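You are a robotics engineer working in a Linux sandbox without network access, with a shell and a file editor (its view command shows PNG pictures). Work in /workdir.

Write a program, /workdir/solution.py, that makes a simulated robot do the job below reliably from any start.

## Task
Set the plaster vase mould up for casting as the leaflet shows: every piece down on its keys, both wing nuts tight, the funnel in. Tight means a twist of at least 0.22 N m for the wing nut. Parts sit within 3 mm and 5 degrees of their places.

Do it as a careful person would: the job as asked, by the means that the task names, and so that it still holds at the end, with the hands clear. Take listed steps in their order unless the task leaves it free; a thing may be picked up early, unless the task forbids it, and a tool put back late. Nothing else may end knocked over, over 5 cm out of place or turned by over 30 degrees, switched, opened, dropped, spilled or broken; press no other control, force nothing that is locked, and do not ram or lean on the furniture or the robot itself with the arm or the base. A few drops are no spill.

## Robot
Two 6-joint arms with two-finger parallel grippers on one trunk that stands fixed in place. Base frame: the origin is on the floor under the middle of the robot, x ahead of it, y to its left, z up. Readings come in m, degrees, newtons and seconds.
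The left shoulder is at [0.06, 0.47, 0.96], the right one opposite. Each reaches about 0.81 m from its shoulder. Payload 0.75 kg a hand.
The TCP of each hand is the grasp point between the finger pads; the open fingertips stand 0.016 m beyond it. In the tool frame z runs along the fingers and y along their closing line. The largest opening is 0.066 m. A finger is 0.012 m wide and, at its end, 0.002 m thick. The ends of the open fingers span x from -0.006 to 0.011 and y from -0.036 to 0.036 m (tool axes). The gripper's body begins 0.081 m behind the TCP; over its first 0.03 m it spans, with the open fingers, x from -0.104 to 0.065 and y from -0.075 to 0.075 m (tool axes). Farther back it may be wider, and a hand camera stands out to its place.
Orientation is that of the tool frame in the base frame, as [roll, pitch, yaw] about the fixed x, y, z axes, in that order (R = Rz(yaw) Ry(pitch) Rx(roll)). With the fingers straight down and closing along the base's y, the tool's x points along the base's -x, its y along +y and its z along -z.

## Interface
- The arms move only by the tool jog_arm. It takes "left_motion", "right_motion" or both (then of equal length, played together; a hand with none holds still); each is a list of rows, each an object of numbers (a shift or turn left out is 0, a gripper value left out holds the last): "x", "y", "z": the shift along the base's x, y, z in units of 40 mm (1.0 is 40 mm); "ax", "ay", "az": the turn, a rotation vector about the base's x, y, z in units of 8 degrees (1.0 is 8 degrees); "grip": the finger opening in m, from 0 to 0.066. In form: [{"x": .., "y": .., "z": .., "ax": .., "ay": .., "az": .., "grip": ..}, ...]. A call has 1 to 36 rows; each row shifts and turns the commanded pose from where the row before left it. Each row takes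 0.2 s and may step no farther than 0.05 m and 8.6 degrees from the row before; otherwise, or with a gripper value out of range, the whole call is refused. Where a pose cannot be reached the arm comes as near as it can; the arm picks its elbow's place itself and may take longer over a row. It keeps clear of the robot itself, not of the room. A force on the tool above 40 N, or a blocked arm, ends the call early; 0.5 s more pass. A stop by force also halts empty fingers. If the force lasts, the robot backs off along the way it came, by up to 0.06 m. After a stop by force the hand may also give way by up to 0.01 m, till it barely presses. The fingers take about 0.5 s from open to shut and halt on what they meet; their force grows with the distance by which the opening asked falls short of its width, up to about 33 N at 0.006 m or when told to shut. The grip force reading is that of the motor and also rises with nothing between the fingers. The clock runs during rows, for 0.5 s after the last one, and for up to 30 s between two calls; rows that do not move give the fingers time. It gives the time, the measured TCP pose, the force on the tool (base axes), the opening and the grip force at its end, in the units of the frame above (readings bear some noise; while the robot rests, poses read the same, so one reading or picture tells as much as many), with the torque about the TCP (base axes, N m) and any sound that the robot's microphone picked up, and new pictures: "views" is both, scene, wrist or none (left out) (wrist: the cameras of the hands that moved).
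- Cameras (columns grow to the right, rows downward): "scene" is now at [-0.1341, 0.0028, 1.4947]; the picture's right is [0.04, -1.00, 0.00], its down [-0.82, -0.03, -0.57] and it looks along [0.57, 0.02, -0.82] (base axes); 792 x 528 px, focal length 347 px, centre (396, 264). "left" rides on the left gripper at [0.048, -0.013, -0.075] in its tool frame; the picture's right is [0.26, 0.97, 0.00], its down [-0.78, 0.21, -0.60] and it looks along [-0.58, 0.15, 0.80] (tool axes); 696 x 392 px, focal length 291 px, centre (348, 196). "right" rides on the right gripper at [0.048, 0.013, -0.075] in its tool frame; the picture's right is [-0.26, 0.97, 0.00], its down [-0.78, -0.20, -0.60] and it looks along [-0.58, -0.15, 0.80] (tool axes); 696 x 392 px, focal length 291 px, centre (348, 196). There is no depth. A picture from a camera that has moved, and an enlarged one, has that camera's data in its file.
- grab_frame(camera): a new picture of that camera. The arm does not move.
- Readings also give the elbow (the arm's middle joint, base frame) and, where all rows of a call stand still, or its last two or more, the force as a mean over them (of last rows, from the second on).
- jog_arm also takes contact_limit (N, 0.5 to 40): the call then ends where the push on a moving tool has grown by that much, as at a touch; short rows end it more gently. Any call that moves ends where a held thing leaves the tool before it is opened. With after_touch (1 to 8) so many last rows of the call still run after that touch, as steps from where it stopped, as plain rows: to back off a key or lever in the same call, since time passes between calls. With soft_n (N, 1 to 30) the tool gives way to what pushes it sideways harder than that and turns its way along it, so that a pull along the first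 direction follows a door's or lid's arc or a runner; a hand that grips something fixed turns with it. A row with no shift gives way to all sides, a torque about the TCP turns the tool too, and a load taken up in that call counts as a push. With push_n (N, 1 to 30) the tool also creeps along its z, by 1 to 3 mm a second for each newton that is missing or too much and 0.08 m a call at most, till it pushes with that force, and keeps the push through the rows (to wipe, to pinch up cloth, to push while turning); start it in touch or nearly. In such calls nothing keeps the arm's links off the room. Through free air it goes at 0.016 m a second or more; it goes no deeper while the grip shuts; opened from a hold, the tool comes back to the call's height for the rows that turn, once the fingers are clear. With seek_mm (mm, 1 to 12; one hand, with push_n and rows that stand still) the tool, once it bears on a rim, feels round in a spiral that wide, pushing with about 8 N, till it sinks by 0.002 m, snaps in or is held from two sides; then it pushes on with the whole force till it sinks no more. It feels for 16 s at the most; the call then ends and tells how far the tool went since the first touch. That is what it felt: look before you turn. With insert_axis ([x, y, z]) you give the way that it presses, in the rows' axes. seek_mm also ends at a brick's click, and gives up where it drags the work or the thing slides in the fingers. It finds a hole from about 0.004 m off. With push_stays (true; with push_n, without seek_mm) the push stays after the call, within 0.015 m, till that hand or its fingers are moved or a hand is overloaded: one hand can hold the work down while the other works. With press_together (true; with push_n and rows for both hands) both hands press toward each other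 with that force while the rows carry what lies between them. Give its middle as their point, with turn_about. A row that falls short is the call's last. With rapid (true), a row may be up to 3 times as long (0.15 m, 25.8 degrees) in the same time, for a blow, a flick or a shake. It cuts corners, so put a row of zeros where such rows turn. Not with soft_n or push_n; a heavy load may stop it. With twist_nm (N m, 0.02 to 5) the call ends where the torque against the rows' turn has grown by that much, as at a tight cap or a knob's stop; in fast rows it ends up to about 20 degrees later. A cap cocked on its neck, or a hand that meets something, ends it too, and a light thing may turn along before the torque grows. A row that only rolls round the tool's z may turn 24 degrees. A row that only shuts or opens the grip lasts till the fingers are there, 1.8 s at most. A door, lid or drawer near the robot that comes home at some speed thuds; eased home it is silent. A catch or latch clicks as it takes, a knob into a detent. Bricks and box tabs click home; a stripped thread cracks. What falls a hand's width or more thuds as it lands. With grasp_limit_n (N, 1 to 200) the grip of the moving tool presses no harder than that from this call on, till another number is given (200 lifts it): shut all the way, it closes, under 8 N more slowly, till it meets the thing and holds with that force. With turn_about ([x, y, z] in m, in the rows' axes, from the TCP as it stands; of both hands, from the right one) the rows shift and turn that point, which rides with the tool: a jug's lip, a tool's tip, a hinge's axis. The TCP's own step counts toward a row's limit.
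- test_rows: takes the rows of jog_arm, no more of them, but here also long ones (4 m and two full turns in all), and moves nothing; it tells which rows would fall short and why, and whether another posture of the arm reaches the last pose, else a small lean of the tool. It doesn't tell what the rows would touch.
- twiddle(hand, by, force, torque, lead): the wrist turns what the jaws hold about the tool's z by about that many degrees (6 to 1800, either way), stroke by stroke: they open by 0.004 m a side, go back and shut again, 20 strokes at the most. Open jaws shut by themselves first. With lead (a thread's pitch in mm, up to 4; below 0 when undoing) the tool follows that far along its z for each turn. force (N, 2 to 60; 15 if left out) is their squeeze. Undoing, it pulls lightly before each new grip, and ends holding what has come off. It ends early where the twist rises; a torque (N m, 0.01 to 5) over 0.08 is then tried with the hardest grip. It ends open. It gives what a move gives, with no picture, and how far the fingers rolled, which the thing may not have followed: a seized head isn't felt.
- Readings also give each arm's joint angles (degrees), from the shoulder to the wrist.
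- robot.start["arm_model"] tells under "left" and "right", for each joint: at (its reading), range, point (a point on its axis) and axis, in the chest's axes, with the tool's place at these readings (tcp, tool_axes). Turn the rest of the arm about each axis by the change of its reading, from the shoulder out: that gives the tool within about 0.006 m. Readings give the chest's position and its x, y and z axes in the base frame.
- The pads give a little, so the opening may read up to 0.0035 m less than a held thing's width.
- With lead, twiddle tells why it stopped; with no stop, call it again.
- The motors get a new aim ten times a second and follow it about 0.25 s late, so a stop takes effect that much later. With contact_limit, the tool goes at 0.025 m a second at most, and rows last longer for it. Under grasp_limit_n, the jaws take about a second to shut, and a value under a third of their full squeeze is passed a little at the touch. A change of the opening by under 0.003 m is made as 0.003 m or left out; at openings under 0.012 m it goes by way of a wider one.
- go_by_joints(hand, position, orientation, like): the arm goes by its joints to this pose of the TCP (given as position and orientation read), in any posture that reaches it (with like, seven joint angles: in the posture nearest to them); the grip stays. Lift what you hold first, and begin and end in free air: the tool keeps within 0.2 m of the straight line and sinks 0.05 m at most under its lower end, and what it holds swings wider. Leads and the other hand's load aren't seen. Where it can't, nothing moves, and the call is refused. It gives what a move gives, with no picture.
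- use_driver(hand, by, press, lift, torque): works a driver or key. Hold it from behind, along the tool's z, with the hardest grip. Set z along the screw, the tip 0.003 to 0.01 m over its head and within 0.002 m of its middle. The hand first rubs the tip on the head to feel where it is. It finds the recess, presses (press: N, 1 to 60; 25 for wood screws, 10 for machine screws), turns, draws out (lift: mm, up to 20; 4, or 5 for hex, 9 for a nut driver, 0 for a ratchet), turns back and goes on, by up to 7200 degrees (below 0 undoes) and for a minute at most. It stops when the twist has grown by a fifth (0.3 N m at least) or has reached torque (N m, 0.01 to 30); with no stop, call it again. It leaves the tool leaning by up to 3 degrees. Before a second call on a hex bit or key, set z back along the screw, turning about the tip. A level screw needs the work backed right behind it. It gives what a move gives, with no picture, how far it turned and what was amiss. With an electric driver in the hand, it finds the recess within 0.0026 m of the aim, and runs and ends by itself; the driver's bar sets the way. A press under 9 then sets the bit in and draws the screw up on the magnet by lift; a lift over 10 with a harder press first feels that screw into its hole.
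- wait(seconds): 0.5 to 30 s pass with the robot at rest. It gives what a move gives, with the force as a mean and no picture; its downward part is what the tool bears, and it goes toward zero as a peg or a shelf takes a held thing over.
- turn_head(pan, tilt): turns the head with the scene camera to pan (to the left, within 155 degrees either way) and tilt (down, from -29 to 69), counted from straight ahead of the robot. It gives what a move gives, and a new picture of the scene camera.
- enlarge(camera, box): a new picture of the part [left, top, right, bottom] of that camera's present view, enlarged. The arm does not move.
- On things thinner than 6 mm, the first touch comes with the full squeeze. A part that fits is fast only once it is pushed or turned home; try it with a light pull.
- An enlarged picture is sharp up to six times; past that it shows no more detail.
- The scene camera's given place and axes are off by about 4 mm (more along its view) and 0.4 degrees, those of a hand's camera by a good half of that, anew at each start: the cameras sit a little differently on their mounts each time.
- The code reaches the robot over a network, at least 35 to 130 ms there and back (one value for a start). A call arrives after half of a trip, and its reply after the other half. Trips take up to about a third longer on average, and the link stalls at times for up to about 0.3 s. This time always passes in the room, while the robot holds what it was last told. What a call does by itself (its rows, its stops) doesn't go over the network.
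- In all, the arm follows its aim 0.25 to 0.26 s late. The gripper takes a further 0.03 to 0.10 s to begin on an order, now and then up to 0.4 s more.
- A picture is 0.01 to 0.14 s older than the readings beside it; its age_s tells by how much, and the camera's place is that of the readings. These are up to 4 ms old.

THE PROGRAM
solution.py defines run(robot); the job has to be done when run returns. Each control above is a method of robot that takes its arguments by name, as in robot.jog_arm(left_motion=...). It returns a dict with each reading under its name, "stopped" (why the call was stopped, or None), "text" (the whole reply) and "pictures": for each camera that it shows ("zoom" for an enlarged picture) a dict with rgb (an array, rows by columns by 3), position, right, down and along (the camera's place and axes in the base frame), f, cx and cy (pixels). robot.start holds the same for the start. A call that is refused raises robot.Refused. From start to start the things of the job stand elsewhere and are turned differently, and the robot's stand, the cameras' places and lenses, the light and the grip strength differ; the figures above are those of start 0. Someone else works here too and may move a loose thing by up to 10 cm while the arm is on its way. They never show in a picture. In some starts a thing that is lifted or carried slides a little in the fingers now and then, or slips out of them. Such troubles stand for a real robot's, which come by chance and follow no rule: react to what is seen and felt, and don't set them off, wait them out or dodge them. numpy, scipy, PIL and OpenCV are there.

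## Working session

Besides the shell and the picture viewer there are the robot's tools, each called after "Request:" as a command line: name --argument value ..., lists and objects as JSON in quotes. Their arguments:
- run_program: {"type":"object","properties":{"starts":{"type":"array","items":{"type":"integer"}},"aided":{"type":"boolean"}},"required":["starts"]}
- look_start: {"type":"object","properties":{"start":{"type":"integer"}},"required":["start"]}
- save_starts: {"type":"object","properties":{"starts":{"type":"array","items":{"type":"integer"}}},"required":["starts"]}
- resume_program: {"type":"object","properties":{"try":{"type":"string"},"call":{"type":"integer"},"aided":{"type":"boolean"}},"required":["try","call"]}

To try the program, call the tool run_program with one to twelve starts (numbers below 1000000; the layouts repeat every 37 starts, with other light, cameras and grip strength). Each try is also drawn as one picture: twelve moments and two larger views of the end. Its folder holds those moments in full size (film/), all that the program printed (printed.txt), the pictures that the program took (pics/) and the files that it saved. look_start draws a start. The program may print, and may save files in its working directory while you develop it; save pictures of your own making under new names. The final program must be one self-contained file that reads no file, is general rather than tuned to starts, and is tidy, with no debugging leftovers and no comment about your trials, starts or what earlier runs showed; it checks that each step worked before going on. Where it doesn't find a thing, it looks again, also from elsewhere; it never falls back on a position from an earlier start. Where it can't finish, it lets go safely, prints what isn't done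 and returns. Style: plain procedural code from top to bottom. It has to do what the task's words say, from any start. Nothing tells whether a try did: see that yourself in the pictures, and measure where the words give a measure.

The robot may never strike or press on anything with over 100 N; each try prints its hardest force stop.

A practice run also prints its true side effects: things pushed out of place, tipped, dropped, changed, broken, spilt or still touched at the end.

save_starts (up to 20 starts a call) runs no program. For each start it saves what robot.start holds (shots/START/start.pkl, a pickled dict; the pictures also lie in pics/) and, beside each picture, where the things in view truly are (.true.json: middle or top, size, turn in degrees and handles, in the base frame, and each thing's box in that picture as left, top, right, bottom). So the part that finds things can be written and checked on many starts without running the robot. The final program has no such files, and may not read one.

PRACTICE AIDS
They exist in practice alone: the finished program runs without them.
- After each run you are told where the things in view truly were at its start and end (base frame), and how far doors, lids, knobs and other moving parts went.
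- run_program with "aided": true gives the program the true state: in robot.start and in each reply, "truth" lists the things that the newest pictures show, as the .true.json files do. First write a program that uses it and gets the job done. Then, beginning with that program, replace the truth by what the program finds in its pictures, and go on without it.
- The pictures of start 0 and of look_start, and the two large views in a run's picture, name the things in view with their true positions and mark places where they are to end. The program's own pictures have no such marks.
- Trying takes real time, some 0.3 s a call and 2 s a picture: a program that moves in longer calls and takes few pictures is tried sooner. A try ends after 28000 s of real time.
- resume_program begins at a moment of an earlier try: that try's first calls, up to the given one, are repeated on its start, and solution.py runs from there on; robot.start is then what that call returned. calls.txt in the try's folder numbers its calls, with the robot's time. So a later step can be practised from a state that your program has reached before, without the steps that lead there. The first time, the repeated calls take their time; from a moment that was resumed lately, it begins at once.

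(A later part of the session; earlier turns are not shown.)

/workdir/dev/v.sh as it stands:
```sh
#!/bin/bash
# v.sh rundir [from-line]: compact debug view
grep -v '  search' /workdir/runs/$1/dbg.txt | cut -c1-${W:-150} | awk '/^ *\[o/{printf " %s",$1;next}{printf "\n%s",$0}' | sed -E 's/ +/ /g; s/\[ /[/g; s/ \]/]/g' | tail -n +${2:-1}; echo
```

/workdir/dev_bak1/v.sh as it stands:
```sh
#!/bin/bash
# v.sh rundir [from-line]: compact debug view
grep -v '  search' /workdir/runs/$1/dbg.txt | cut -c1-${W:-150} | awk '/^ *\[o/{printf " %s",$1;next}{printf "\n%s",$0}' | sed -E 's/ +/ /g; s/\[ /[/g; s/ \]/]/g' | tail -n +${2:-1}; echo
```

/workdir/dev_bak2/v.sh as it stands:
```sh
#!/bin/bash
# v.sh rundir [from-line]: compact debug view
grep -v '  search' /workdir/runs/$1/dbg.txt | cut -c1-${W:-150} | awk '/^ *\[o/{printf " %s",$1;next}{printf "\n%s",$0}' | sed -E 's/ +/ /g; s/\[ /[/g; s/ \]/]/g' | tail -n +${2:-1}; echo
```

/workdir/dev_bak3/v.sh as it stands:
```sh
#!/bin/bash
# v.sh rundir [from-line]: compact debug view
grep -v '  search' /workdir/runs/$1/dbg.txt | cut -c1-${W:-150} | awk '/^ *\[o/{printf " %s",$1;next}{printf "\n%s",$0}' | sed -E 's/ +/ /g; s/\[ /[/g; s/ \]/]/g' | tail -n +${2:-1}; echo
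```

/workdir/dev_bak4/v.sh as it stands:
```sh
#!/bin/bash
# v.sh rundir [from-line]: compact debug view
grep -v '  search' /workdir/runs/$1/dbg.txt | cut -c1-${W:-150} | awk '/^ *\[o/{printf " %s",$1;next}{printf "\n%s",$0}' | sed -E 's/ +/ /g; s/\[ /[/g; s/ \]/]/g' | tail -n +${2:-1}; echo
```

```bash
cd /workdir/dev; for s in 37 39 40 41 42 43 44 46 47 48; do echo "== $s"; W=170 ./v.sh 023_start$s | grep -E "firm.*bar|LINE" | sed -E 's/ firm //; s/:[01]\.[0-9]+//g; s/ \[o[0-9]+\]//g' | tr '\n' '|' | cut -c1-420; echo; done
```

```text
== 37
top[0.2 0.5] bar[-0.5 0.3]|top[0.8 0.3] bar[0.3 0.3]|top[0.5 0.5] bar[0. 0.3]|top[0.3 0.2] bar[-0.2 0.1]|top[0.8 0.6] bar[0.3 0.5]|top[0.5 0.4] bar[-0.2 0.1]|top[0.4 0.4] bar[-0.2 0.1]|

== 39
top[0.8 0.3] bar[0. -0.5]|top[0.8 0.9] bar[0.2 0.1]|top[0.7 0.8] bar[0.1 -0.]|top[0.8 -0.5] bar[-0.7 0.7]|top[1.2 -0.8] bar[-0.7 0.1]|LINE UP left [1.8 -0.8] [-0.1 0.2] 1180.3|top[1.1 -0.8] bar[0.6 -0.9]|top[1.2 -1.1] bar[-0.1 -1.]|top[1. -1.] bar[-0.6 -0.9]|top[0.9 -0.9] bar[-0.5 -0.9]|

== 40
top[1.3 0.9] bar[1. 1.6]|top[0.7 0.5] bar[0.5 1.2]|top[0.8 0.5] bar[0.6 1.2]|top[0.6 0.8] bar[0.2 0.9]|top[0.5 1.1] bar[0.2 1.3]|top[0. 1.1] bar[-0.5 1.3]|top[-0. 1.2] bar[-0.4 1.4]|

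== 41
top[0.9 0.] bar[0.2 -0.9]|top[2. -0.1] bar[0.3 -0.8]|top[2. -0.1] bar[0.3 -0.9]|top[-0.5 0.2] bar[-1.5 -0.5]|top[-0.4 0.5] bar[-1.3 -0.3]|top[-0.7 0.3] bar[-1.7 -0.5]|top[-0.6 0.2] bar[-1.6 -0.5]|

== 42
top[-0.1 -0.6] bar[-0.3 0.3]|top[-0.7 0.6] bar[0.1 -0.3]|top[-1.2 0.2] bar[-0.4 -0.6]|top[-1.2 0.2] bar[-0.8 -0.8]|top[-1. 0.1] bar[-0.5 -0.9]|top[-0.9 0.2] bar[-0.5 -0.7]|top[-0.9 0.2] bar[-0.4 -0.8]|

== 43
top[-0.4 0.7] bar[-0.2 1.3]|top[-1.2 1.] bar[-0. 1.2]|top[-0.9 1.3] bar[0.2 1.3]|top[-1.2 1.2] bar[-0.1 1.2]|LINE UP left [-0.6 0.8] [0.6 0.8] 1085.2|top[-1.4 1.1] bar[2.5 1.7]|top[-1.3 1.1] bar[2.6 1.7]|top[-1.4 1.1] bar[2.6 1.7]|top[-1.6 1.1] bar[2.4 1.8]|top[-1.8 1.1] bar[2. 1.6]|top[-1.7 1.1] bar[-0.7 1.2]|top[-1.7 1.2] bar[-0.8 1.2]|

== 44
top[0.2 1.3] bar[0. 0.8]|top[0.6 1.2] bar[0.3 0.5]|top[0.4 1.2] bar[0.1 0.5]|top[0.4 0.8] bar[0.1 0.1]|top[0.3 0.7] bar[-0.1 -0.]|top[0.1 0.8] bar[-0.5 0.2]|top[-0.1 0.8] bar[-0.6 0.2]|

== 46
top[1.5 0.7] bar[0.1 1.2]|top[0.5 0.6] bar[-0.6 -0.7]|top[0.1 0.7] bar[-1.1 -0.7]|top[1.4 0.7] bar[-0.1 -0.7]|LINE UP right [2. 0.2] [0.6 -1.3] 1342.6|top[1.6 0.8] bar[0.9 0.9]|top[1. 0.9] bar[-0.6 -0.2]|top[1.2 1.] bar[-0.6 -0.]|top[1.1 1.] bar[-0.5 0.]|

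== 47
top[0.1 0.6] bar[-0.4 -0.9]|top[0.7 0.4] bar[-2.1 -0.8]|top[-0.1 0.7] bar[-1. 0.9]|top[-0. 0.8] bar[-0.4 1.]|top[-0.2 0.9] bar[-0.4 1.1]|top[-0.3 0.8] bar[-0.9 0.9]|top[-0.3 0.8] bar[-0.7 0.9]|

== 48
top[1.7 0.1] bar[0.3 -1.]|top[1. 0.2] bar[-1.6 -0.6]|top[0.8 0.1] bar[-1.7 -0.8]|top[1.2 0.5] bar[-1.2 -0.1]|LINE UP left [1.5 0.5] [-0.9 -0.1] 1147.2|top[1. 0.2] bar[1.2 -0.1]|top[1.2 0.5] bar[0.2 -0.]|top[0.8 0.3] bar[-0.2 -0.3]|top[0.7 0.3] bar[-0.4 -0.4]|
```

```bash
cd /workdir/dev; ls; wc -l p*.py
```

```text
b.py
basic.py
build.py
ed.py
ev.sh
o.py
p0_head.py
p1_shapes.py
p2_fit.py
p3_arm.py
p4_find.py
p5_plan.py
p6_look.py
p7_handle.py
p8_nut.py
p9_run.py
parfit.py
r_sight.py
seg.sh
sheet.py
t_id.py
t_id2.py
t_mock.py
t_mould.py
t_plan.py
t_sight.py
t_top.py
tools.py
v.sh
x_data.py
x_err.py
x_id.py
x_nut.py
x_pl.py
x_pl2.py
    85 p0_head.py
   146 p1_shapes.py
   259 p2_fit.py
   235 p3_arm.py
   147 p4_find.py
   285 p5_plan.py
   262 p6_look.py
   287 p7_handle.py
   110 p8_nut.py
   149 p9_run.py
    31 parfit.py
  1996 total
```

```bash
cd /workdir/dev; cat p0_head.py p1_shapes.py p2_fit.py
```

```text
"""Sets the plaster vase mould up for casting: foot, halves, top, bar, wing nuts, funnel."""
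import contextlib
import functools
import itertools
from types import SimpleNamespace

import cv2
import numpy as np
from scipy.optimize import lsq_linear
from scipy.spatial import ConvexHull
from scipy.spatial.transform import Rotation

MM = 0.001
X, Y, Z = np.eye(3)
np.set_printoptions(precision=4, suppress=True, linewidth=170)  # DBG
DBG = []  # DBG
SHOWN = [0]  # DBG
def show(view, poses, names, forms, tag, second=None):  # DBG
    ims = []  # DBG
    for v in (view, second) if second else (view,):  # DBG
        im = v["rgb"].clip(0, 255).astype("uint8")[..., ::-1].copy()  # DBG
        for n in names:  # DBG
            for p in visible_edges(v, poses, n, forms)[1]: cv2.circle(im, tuple((p * 16).astype(int).tolist()), 10, (0, 0, 255), -1, cv2.LINE_AA, 4)  # DBG
        ims.append(cv2.copyMakeBorder(im, 0, 528 - im.shape[0], 0, 0, cv2.BORDER_CONSTANT) if second else im)  # DBG
    SHOWN[0] += 1; cv2.imwrite(f"o{SHOWN[0]:03d}_{tag}.jpg", np.hstack(ims)); dbg(f"      [o{SHOWN[0]:03d}]")  # DBG
def dbg(*a): DBG.append(' '.join(str(x) for x in a)); open('dbg.txt', 'a').write(DBG[-1] + '\n')  # DBG


# ---------------------------------------------------------------- poses

def pose(at=(0, 0, 0), turn=(0, 0, 0)):
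    """A 4 x 4 pose from a position and a rotation vector in degrees."""
    T = np.eye(4)
    T[:3, :3] = cv2.Rodrigues(np.radians(np.array(turn, float)))[0]
    T[:3, 3] = at
    return T


def flat(x, y, z, yaw=0.0):
    return pose((x, y, z), (0, 0, yaw))


def inv(T):
    back = np.eye(4)
    back[:3, :3] = T[:3, :3].T
    back[:3, 3] = -T[:3, :3].T @ T[:3, 3]
    return back


def carry(T, points):
    return np.asarray(points) @ T[:3, :3].T + T[:3, 3]


def size(v):
    return float(np.linalg.norm(v))


def yaw_of(T):
    return float(np.degrees(np.arctan2(T[1, 0], T[0, 0])))


def tilt_of(T):
    return float(np.degrees(np.arccos(np.clip(T[2, 2], -1, 1))))


def wrap(angle, period=360.0):
    return (angle + period / 2) % period - period / 2


def gap(goal, now):
    """Shift (m) and turn (degrees), in the outer axes, that take one pose to another."""
    turn = Rotation.from_matrix(goal[:3, :3] @ now[:3, :3].T).as_rotvec(degrees=True)
    return goal[:3, 3] - now[:3, 3], turn


def nudged(T, shift=(0, 0, 0), turn=(0, 0, 0)):
    """The pose shifted, and turned about its own origin, in the outer axes."""
    new = pose(T[:3, 3] + shift, turn)
    new[:3, :3] = new[:3, :3] @ T[:3, :3]
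    return new


def raised(T, height):
    return nudged(T, (0, 0, height))


# ---------------------------------------------------------------- shapes (drawn in mm)
# An edge sample is a row: point, tangent, the normals of its two faces, 1 if it is a hollow edge.

def line(a, b, face1, face2, step=2.0):
    a, b = np.array(a, float), np.array(b, float)
    count = max(2, round(size(b - a) / step))
    points = a + np.outer((np.arange(count) + 0.5) / count, b - a)
    rest = np.r_[(b - a) / size(b - a), face1, face2, 0]
    return np.c_[points * MM, np.tile(rest, (count, 1))]


def arc(x, y, z, radius, face=1, wall=1, slope=0.0, hollow=0, span=360, step=2.0):
    """A level circle between a flat face (up or down) and a wall (outward or inward)."""
    count = max(8, round(np.radians(span) * radius / step))
    a = np.radians(span) * ((np.arange(count) + 0.5) / count - 0.5)
    c, s, o = np.cos(a), np.sin(a), np.zeros(count)
    return np.c_[(x + radius * c) * MM, (y + radius * s) * MM, o + z * MM, -s, c, o,
                 o, o, o + face, wall * c, wall * s, o + slope, o + hollow]


def block(length, width, height, notch=(0, 0)):
    """Edges of a block; notch gives the radii of a cavity in its -x face, below and above."""
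    a, b, edges = length / 2, width / 2, []
    for z, face, radius in ((0, -Z, notch[0]), (height, Z, notch[1])):
        edges.append(line((a, -b, z), (a, b, z), face, X))
        for s in (-1, 1):
            edges.append(line((-a, s * b, z), (a, s * b, z), face, s * Y))
            edges.append(line((-a, s * radius, z), (-a, s * b, z), face, -X))
    for sx, sy in itertools.product((-1, 1), repeat=2):
        edges.append(line((sx * a, sy * b, 0), (sx * a, sy * b, height), sx * X, sy * Y))
    return edges


def box(xs, ys, zs):
    return np.array(list(itertools.product(xs, ys, zs)), float)


def drum(x, y, z0, r0, z1, r1):
    a = np.radians(np.arange(0, 360, 45))
    return np.vstack([np.c_[x + r * np.cos(a), y + r * np.sin(a), 0 * a + z]
                      for z, r in ((z0, r0), (z1, r1))])


def solid(corners):
    """The planes of the convex body round these corners."""
    planes = ConvexHull(np.array(corners, float) * MM).equations
    return planes[np.unique(planes.round(6), axis=0, return_index=True)[1]]


def shape(dims, edges, solids, cones=(), keys=(), period=180, tint=(0, 0, 0)):
    """cones are x, y, z0, r0, z1, r1; keys stand on the top face; period is the symmetry."""
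    edges, cones, top = list(edges), list(cones), dims[2]
    for x, y in keys:
        edges += [arc(x, y, top + KEY_HEIGHT, KEY_TIP, slope=0.37),
                  arc(x, y, top, KEY_ROOT, slope=0.37, hollow=1)]
        cones.append((x, y, top, KEY_ROOT, top + KEY_HEIGHT, KEY_TIP))
    edges = np.vstack(edges)
    face = box(*(np.linspace(-0.4, 0.4, int(d / 12) + 2) * d for d in dims[:2]), [top]) * MM
    walls = [drum(x, y, z, r, z, r)[:8:2] * MM for x, y, z0, r0, z1, r1 in cones
             for z, r in np.linspace((z0, r0), (z1, r1), int((z1 - z0) / 6) + 2)]
    return {"dims": np.array(dims) * MM, "edges": edges, "period": period, "tint": np.array(tint),
            "cones": np.array(cones, float).reshape(-1, 6) * MM, "solids": [solid(s) for s in solids],
            "corners": np.vstack(solids) * MM, "face": face, "skin": np.vstack([edges[::3, :3], face] + walls)}


def slab(dims, extra=(), notch=(0, 0), solids=(), **more):
    body = box((-dims[0] / 2, dims[0] / 2), (-dims[1] / 2, dims[1] / 2), (0, dims[2]))
    return shape(dims, block(*dims, notch) + list(extra), [body] + list(solids), **more)


def half(notch, keys, tint):
    return slab((56, 56, 36), [arc(-28, 0, 36, notch[1], wall=-1, span=180)], notch,
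                keys=keys, period=360, tint=tint)


def wing_nut():
    edges = [arc(0, 0, HUB_TOP, 8.55, step=0.8), arc(0, 0, HUB_TOP, 4.4, wall=-1, step=0.5),
             arc(0, 0, 0, 9, face=-1, step=1.2)]
    solids = [drum(0, 0, 0, 8.8, HUB_TOP - 0.3, 8.8)]
    for s in (-1, 1):
        rim = [np.array([s * r, 0, z])
               for r, z in ((9, 2.3), (14, 3), (20, 14), (19, 19.9), (14, 19.9), (8.8, 11.4))]
        faces = [s * np.cross(b - a, Y) / size(b - a) * -1 for a, b in zip(rim, rim[1:])]
        for k, face in enumerate(faces):
            edges += [line(rim[k] + 1.9 * side, rim[k + 1] + 1.9 * side, face, side, 1.0)
                      for side in (Y, -Y)]
            if k:
                edges.append(line(rim[k] - 1.6 * Y, rim[k] + 1.6 * Y, faces[k - 1], face, 1.0))
        solids.append([p + 1.9 * side for p in rim for side in (Y, -Y)])
    return shape((40, 18, 20), edges, solids, [(0, 0, 0.5, 9, HUB_TOP - 0.5, 9)])


def funnel():
    edges = [arc(0, 0, 52, 25, step=1.5), arc(0, 0, 52, 23, wall=-1, slope=0.6, step=1.5),
             arc(0, 0, 0, 7.2, face=-1, slope=-0.6, step=1.0), arc(0, 0, SPOUT, 13.3, face=-1, slope=-0.6)]
    return shape((50, 50, 52), edges,
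                 [np.vstack([drum(0, 0, SPOUT, 13.3, 42, 25), drum(0, 0, 43, 25, 51.7, 25)]),
                  drum(0, 0, 3, 8.5, SPOUT, 8.5)],
                 [(0, 0, 3, 8.55, SPOUT, 8.55), (0, 0, SPOUT, 13.3, 42, 25), (0, 0, 42, 25, 52, 25)],
                 period=1, tint=(-1, 2, -1))


@functools.lru_cache
def gripper(opening):
    """The fingers' edges, and the bodies of fingers, rail, wrist and cameras, in the tool frame."""
    edges, solids = [], []
    for s in (-1, 1):
        mirror, out = np.array([1, s, 1]), np.array([0, opening / MM / 2, 0])
        a, b, c, d, e = ((np.array(p) + out) * mirror for p in FINGER_EDGES)
        edges += [line(a, (b[0], a[1], a[2]), -s * Y, Z, 0.5), line(a, c, -s * Y, -X), line(d, e, s * Y, X)]
        solids.append((np.vstack([box((-2, 10), (-0.5, 4), [16.5]), box((-27, 25), (5, 30), [-45]),
                                  box((-30, 30), (7, 32), [-68])]) + out) * mirror)
    solids += [box((-26, 26), (-77, 77), (-108, -78)), box((-40, 35), (-30, 30), (-230, -95)),
               box((44, 65), (-23, 23), (-97, -73)),
               np.vstack([box([-104], (-23, 23), [-94]), box([-60], (-23, 23), [-112]),
                          box((-115, -40), (-23, 23), [-135]), box([-115], (-23, 23), [-115])])]
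    return shape((0, 0, 0), edges, solids)


KEY_ROOT, KEY_TIP, KEY_HEIGHT = 5.45, 3.55, 5.6
ROD_X, ROD_TOP, HUB_TOP, SPOUT = 76, 148, 10.9, 24
FINGER_EDGES = [(-0.6, -0.6, 15), (7.5, -0.6, 15), (-13.9, 3.1, -22), (8.7, 2.8, 15), (16.4, 17.9, -22)]
SHAPES = {
    "base": shape((200, 110, 14),
                  block(199.8, 109.3, 13.7) + [arc(x, 0, ROD_TOP, 3.05, slope=1, step=0.7) for x in (-ROD_X, ROD_X)],
                  [box((-99.9, 99.9), (-54.6, 54.6), (0, 13.7))]
                  + [drum(x, 0, 14, 3.7, ROD_TOP - 1, 3.7) for x in (-ROD_X, ROD_X)],
                  cones=[(x, 0, low, r, high, r) for x in (-ROD_X, ROD_X)
                         for low, high, r in ((16, 116, 3.7), (120, ROD_TOP - 2, 3.95))],
                  keys=[(-40, 0), (40, 0)]),
    "foot": slab((112, 56, 18), keys=itertools.product((-45, 45), (-17, 17))),
    "blue": half((12, 19.8), [(3, -18), (3, 18)], (-1, 0, 1)),
    "pink": half((20, 9.4), [(17, -9.5), (17, 9.5)], (2, -1, -1)),
    "top": slab((112, 56, 16), [arc(0, 0, 16, 9.5, wall=-1, step=1)], tint=(1, 1, -2)),
    "bar": slab((184, 36, 12), [arc(x, 0, 12, r, wall=-1, step=1)
                                for x, r in ((-ROD_X, 4.9), (0, 9.5), (ROD_X, 4.9))]),
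    "nut": wing_nut(),
    "funnel": funnel(),
    "board": slab((800, 320, 10), [arc(200, 0, 26, 15, step=1), arc(200, 0, 26, 8, wall=-1, step=1)],
                  solids=[drum(200, 0, 10, 15, 25.7, 15)], cones=[(200, 0, 10, 15, 26, 15)], period=360),
}

PARTS = ["foot", "blue1", "blue2", "pink1", "pink2", "top", "bar", "nut1", "nut2", "funnel"]
FORMS = {name: SHAPES[name.rstrip("12")] for name in PARTS + ["base", "board"]}
TABLE, BOARD = 0.75, 0.76

# ---------------------------------------------------------------- fitting shapes to pictures
# A view rides on a rig (a hand or the head); poses maps the names of rigs and things to poses.

def camera_pose(picture):
    T = np.eye(4)
    axes = np.array([picture[k] for k in ("right", "down", "along")], float).T
    u, _, vt = np.linalg.svd(axes)
    T[:3, :3], T[:3, 3] = u @ vt, picture["position"]
    return T


def make_view(picture, rig, mount):
    return {"rig": rig, "mount": mount, "f": picture["f"], "blurs": {},
            "centre": np.array([picture["cx"], picture["cy"]]) - 0.5,
            "rgb": np.asarray(picture["rgb"], np.float32)[..., :3]}


def blurred(view, step):
    if step not in view["blurs"]:
        view["blurs"][step] = cv2.GaussianBlur(view["rgb"], (0, 0), 0.8 * step)
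    return view["blurs"][step]


def project(view, camera, points):
    """Pixels and depths of points."""
    q = (points - camera[:3, 3]) @ camera[:3, :3]
    depth = np.maximum(q[..., 2], 1e-3)
    return view["centre"] + view["f"] * q[..., :2] / depth[..., None], depth


def sample(image, pixels):
    pixels = pixels.astype(np.float32)
    return cv2.remap(image, pixels[..., 0], pixels[..., 1], cv2.INTER_LINEAR,
                     borderMode=cv2.BORDER_REPLICATE)


def within(view, pixels, margin=3):
    height, width = view["rgb"].shape[:2]
    return np.all((pixels >= margin) & (pixels <= (width - 1 - margin, height - 1 - margin)), axis=-1)


def hidden(points, eye, solids):
    """Which points lie behind one of the solids, given as (planes, pose); the eye's own housing aside."""
    behind = np.zeros(len(points), bool)
    for planes, T in solids:
        planes = planes @ inv(T) + (0, 0, 0, 0.2 * MM)
        at_eye = planes @ np.r_[eye, 1]
        if at_eye.max() > 0.005:
            at_points = points @ planes[:, :3].T + planes[:, 3]
            rate = at_eye - at_points
            cross = -at_points / np.where(np.abs(rate) < 1e-12, 1e-12, rate)
            enter = np.where(rate < 0, cross, 0).max(axis=1)
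            leave = np.where(rate >= 0, cross, 1).min(axis=1)
            behind |= np.maximum(enter, 0) < np.minimum(leave, 1)
    return behind


def outline(form, eye):
    """Points and tangents of the edges that face an eye, all in the thing's own frame."""
    edges = form["edges"]
    sight = eye - edges[:, :3]
    sight /= np.linalg.norm(sight, axis=1)[:, None]
    one, two = (np.sum(sight * edges[:, k:k + 3], axis=1) for k in (6, 9))
    low, high = np.minimum(one, two), np.maximum(one, two)
    shown = np.where(edges[:, 12] > 0, low > 0.05, high > 0.05)
    rows = [edges[shown, :6]]
    for x, y, z0, r0, z1, r1 in form["cones"]:
        spread = (r0 + (r1 - r0) / (z1 - z0) * (eye[2] - z0)) / np.hypot(eye[0] - x, eye[1] - y)
        if abs(spread) < 0.95:
            for side in (-1, 1):
                a = np.arctan2(eye[1] - y, eye[0] - x) + side * np.arccos(spread)
                ends = [np.array([x + r * np.cos(a), y + r * np.sin(a), z]) / MM
                        for z, r in ((z0, r0), (z1, r1))]
                rows.append(line(*ends, Z, Z)[:, :6])
    rows = np.vstack(rows)
    return rows[:, :3], rows[:, 3:]


def visible_edges(view, poses, name, forms):
    """The thing's edge samples that a view shows: own points, pixels, picture normals, depths."""
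    camera, T = poses[view["rig"]] @ view["mount"], poses[name]
    own, tangents = outline(forms[name], carry(inv(T), camera[:3, 3]))
    points = carry(T, own)
    pixels, depth = project(view, camera, points)
    along = project(view, camera, points + 1e-4 * tangents @ T[:3, :3].T)[0] - pixels
    length = np.linalg.norm(along, axis=1)
    keep = within(view, pixels) & (depth > 0.015) & (length * depth / view["f"] > 2e-5)
    keep[keep] = ~hidden(points[keep], camera[:3, 3], solids_of(poses, forms))
    normals = along[keep, ::-1] * (-1, 1) / length[keep, None]
    return own[keep], pixels[keep], normals, depth[keep]


def solids_of(poses, forms):
    return [(planes, poses[name]) for name, form in forms.items() if name in poses
            for planes in form["solids"]]


def edges_across(view, pixels, normals, spread):
    """Offsets and strengths of the picture's edges along each sample's normal."""
    step = int(np.clip(np.median(spread) / 2.5, 1, 4))
    count = int(np.clip(3 * spread.max() / step + 2, 4, 30))
    offsets = step * np.arange(-count, count + 1.0)
    grid = pixels[:, None] + offsets[:, None] * normals[:, None]
    along = normals[:, None, ::-1] * (1, -1)
    colours = sum(sample(blurred(view, step), grid + k * step * along) for k in (-1.5, 0, 1.5)) / 3
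    change = (colours[:, 2:] - colours[:, :-2]) / 2
    grey = change.mean(axis=2, keepdims=True)
    slope = np.linalg.norm(grey + 2 * (change - grey), axis=2)
    before, peak, after = slope[:, :-2], slope[:, 1:-1], slope[:, 2:]
    fine = 0.5 * (before - after) / np.minimum(before - 2 * peak + after, -1e-6)
    strength = np.where((peak >= before) & (peak > after), peak ** 2 / (peak ** 2 + 64), 0)
    return offsets[2:-2] + step * np.clip(fine, -0.5, 0.5), strength


def fit(links, poses, forms, free, spreads=(2.0, 1.2, 0.7, 0.4, 0.25)):
    """Moves the free poses till the edges of each (view, thing) link lie on the picture's.

    free maps a name to (expected pose, its slack in mm and degrees about the outer axes).
    Gives for each link the share of its samples that lie on an edge, and their number.
    """
    column = {name: 6 * k for k, name in enumerate(free)}
    support = [(0.0, 0)] * len(links)
    for spread_mm in spreads:
        traces = []
        for k, (view, name) in enumerate(links):
            own, pixels, normals, depth = visible_edges(view, poses, name, forms)
            support[k] = (0.0, 0)
            if len(own) >= 4:
                spread = np.maximum(spread_mm * MM * view["f"] / depth, 0.8)
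                traces.append((k, own, pixels, normals, spread,
                               *edges_across(view, pixels, normals, spread)))
        for _ in range(3):
            H, g = np.zeros((6 * len(free),) * 2), np.zeros(6 * len(free))
            for name, (expected, slack) in free.items():
                shift, turn = gap(expected, poses[name])
                weight = 1 / np.r_[np.array(slack[:3]) * MM, np.radians(slack[3:])] ** 2
                span = np.arange(6) + column[name]
                H[span, span] += weight
                g[span] += weight * np.r_[shift, np.radians(turn)]
            for k, own, pixels, normals, spread, offsets, strength in traces:
                view, name = links[k]
                camera, points = poses[view["rig"]] @ view["mount"], carry(poses[name], own)
                now, depth = project(view, camera, points)
                miss = offsets - np.sum((now - pixels) * normals, axis=1)[:, None]
                pull = strength * np.exp(-0.5 * (miss / spread[:, None]) ** 2)
                total = pull.sum(axis=1)
                support[k] = (float(np.mean(pull.max(axis=1) > 0.15)), len(own))
                error = np.sum(pull * miss, axis=1) / (total + 1e-9)
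                weight = total / (total + 0.2) / (1.0 + spread ** 2)
                inward = np.c_[normals * view["f"], -np.sum(normals * (now - view["centre"]), axis=1)]
                rate = inward / depth[:, None] @ camera[:3, :3].T
                J = np.zeros((len(own), len(g)))
                for key, sign in ((name, 1), (view["rig"], -1)):
                    if key in free:
                        lever = np.cross(points - poses[key][:3, 3], rate)
                        J[:, column[key]:column[key] + 6] += sign * np.c_[rate, lever]
                H += J.T @ (J * weight[:, None])
                g += J.T @ (weight * error)
            step = np.linalg.solve(H, g)
            for name, c in column.items():
                poses[name] = nudged(poses[name], step[c:c + 3], np.degrees(step[c + 3:c + 6]))
    return support


def edge_maps(rgb, bins=8):
    """For each of some directions, how clearly an edge runs across it at each pixel."""
    smooth = cv2.GaussianBlur(rgb, (0, 0), 0.7)
    smooth = 2 * smooth - smooth.mean(axis=2, keepdims=True)
    gx, gy = (cv2.Sobel(smooth, cv2.CV_32F, *d) / 8 for d in ((1, 0), (0, 1)))
    xx, xy, yy = (np.einsum("ijk,ijk->ij", a, b) for a, b in ((gx, gx), (gx, gy), (gy, gy)))
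    maps = []
    for a in np.arange(bins) * np.pi / bins:
        across = (xx - yy) * np.float32(np.cos(2 * a)) + xy * np.float32(2 * np.sin(2 * a))
        maps.append(across / (xx + yy + 100))
    return np.array(maps)


def direction_bins(normals, bins):
    return np.round(np.arctan2(normals[:, 1], normals[:, 0]) * bins / np.pi).astype(np.int32) % bins


def votes(maps, pixels, normals, low, high):
    """Mean edge match of the samples for each whole shift from low up to high (column, row)."""
    bins, height, width = maps.shape
    total = np.zeros((high[1] - low[1], high[0] - low[0]), np.float32)
    for (u, v), k in zip(np.round(pixels).astype(int) + low, direction_bins(normals, bins)):
        u0, v0 = max(u, 0), max(v, 0)
        u1, v1 = min(u + total.shape[1], width), min(v + total.shape[0], height)
        if u1 > u0 and v1 > v0:
            total[v0 - v:v1 - v, u0 - u:u1 - u] += maps[k, v0:v1, u0:u1]
    return total / max(len(pixels), 1)


def peaks(score, count, apart):
    """The (value, column, row) of the highest separate peaks."""
    score, found = score.copy(), []
    for _ in range(count):
        _, value, _, (u, v) = cv2.minMaxLoc(score)
        found.append((value, u, v))
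        cv2.circle(score, (u, v), apart, -1.0, -1)
    return found


def edge_finder(view, names, poses, forms, mover, scales):
    """For moves of a thing or rig, given in multiples of the scales, how the things' edge samples shift
    in a view (mm), and a function that tells how well each move brings them onto the picture's edges."""
    camera = poses[view["rig"]] @ view["mount"]
    seen = [visible_edges(view, poses, name, forms) for name in names]
    points = np.vstack([carry(poses[name], own) for name, (own, *_) in zip(names, seen)])
    pixels, normals, depth = (np.concatenate([s[k] for s in seen]) for k in (1, 2, 3))
    if len(points) < 12:
        return None
    per_mm = view["f"] * MM / np.median(depth)
    zoom = min(1.0, 1 / (per_mm * np.clip(np.ptp(pixels, axis=0).max() / per_mm / 60, 0.6, 1.3)))
    maps = edge_maps(cv2.resize(view["rgb"], None, fx=zoom, fy=zoom, interpolation=cv2.INTER_AREA))
    maps = np.pad([cv2.GaussianBlur(m, (0, 0), 1.0) for m in maps], ((0, 0), (1, 1), (1, 1)))
    few = np.linspace(0, len(points) - 1, min(len(points), 150)).astype(int)
    points, pixels, which = points[few], pixels[few], direction_bins(normals[few], len(maps))
    rates = []
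    for move in np.diag(scales) * (-0.1 if view["rig"] == mover else 0.1):
        moved = carry(nudged(poses[mover], move[:3] * MM, move[3:]) @ inv(poses[mover]), points)
        rates.append(10 * zoom * (project(view, camera, moved)[0] - pixels))
    rates, start = np.float32(rates), np.float32((pixels + 0.5) * zoom + 1)

    def match(moves):
        u, v = ((start[:, k] + np.float32(moves) @ rates[..., k]).clip(0, maps.shape[2 - k] - 1).astype(np.int32)
                for k in (0, 1))
        return maps.take((which * maps.shape[1] + v) * maps.shape[2] + u).mean(axis=1)

    return rates.reshape(6, -1) / np.sqrt(len(few)), match


def likely_places(links, poses, forms, mover, slack, count=4):
    """Poses of a thing or rig, within some times its slack, at which the links' edges meet the pictures'."""
    finders = []
    for view in {id(view): view for view, _ in links}.values():
        names = [name for seen, name in links if seen is view and (view["rig"] == mover) != (name == mover)]
        finders += filter(None, [names and edge_finder(view, names, poses, forms, mover, np.array(slack, float))])
    if not finders:
        return []

    def score(moves):
        return np.mean([match(moves) for _, match in finders], axis=0) - 0.004 * np.sum(moves ** 2, axis=1)

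    rates, chance = np.hstack([rate for rate, _ in finders]), np.random.default_rng(0)
    moves = chance.normal(size=(40000, 6)) * chance.uniform(0.2, 1, (40000, 1))
    moves = moves[np.argsort(-score(moves))[:150]]
    for cells in (1.5, 1.2, 0.9, 0.7, 0.5, 0.3):
        spread = np.linalg.inv(rates @ rates.T / cells ** 2 + np.eye(6) * 4)
        trials = moves[:, None] + chance.multivariate_normal(np.zeros(6), spread, (len(moves), 40))
        trials[:, 0] = moves
        scores = score(trials.reshape(-1, 6)).reshape(len(moves), -1)
        moves = trials[np.arange(len(moves)), scores.argmax(axis=1)][np.argsort(-scores.max(axis=1))]
    best = []
    for move in moves:
        if len(best) < count and all(size((move - other) @ rates) > 3 for other in best):
            best.append(move)
    return [nudged(poses[mover], (move * slack)[:3] * MM, (move * slack)[3:]) for move in best]
```

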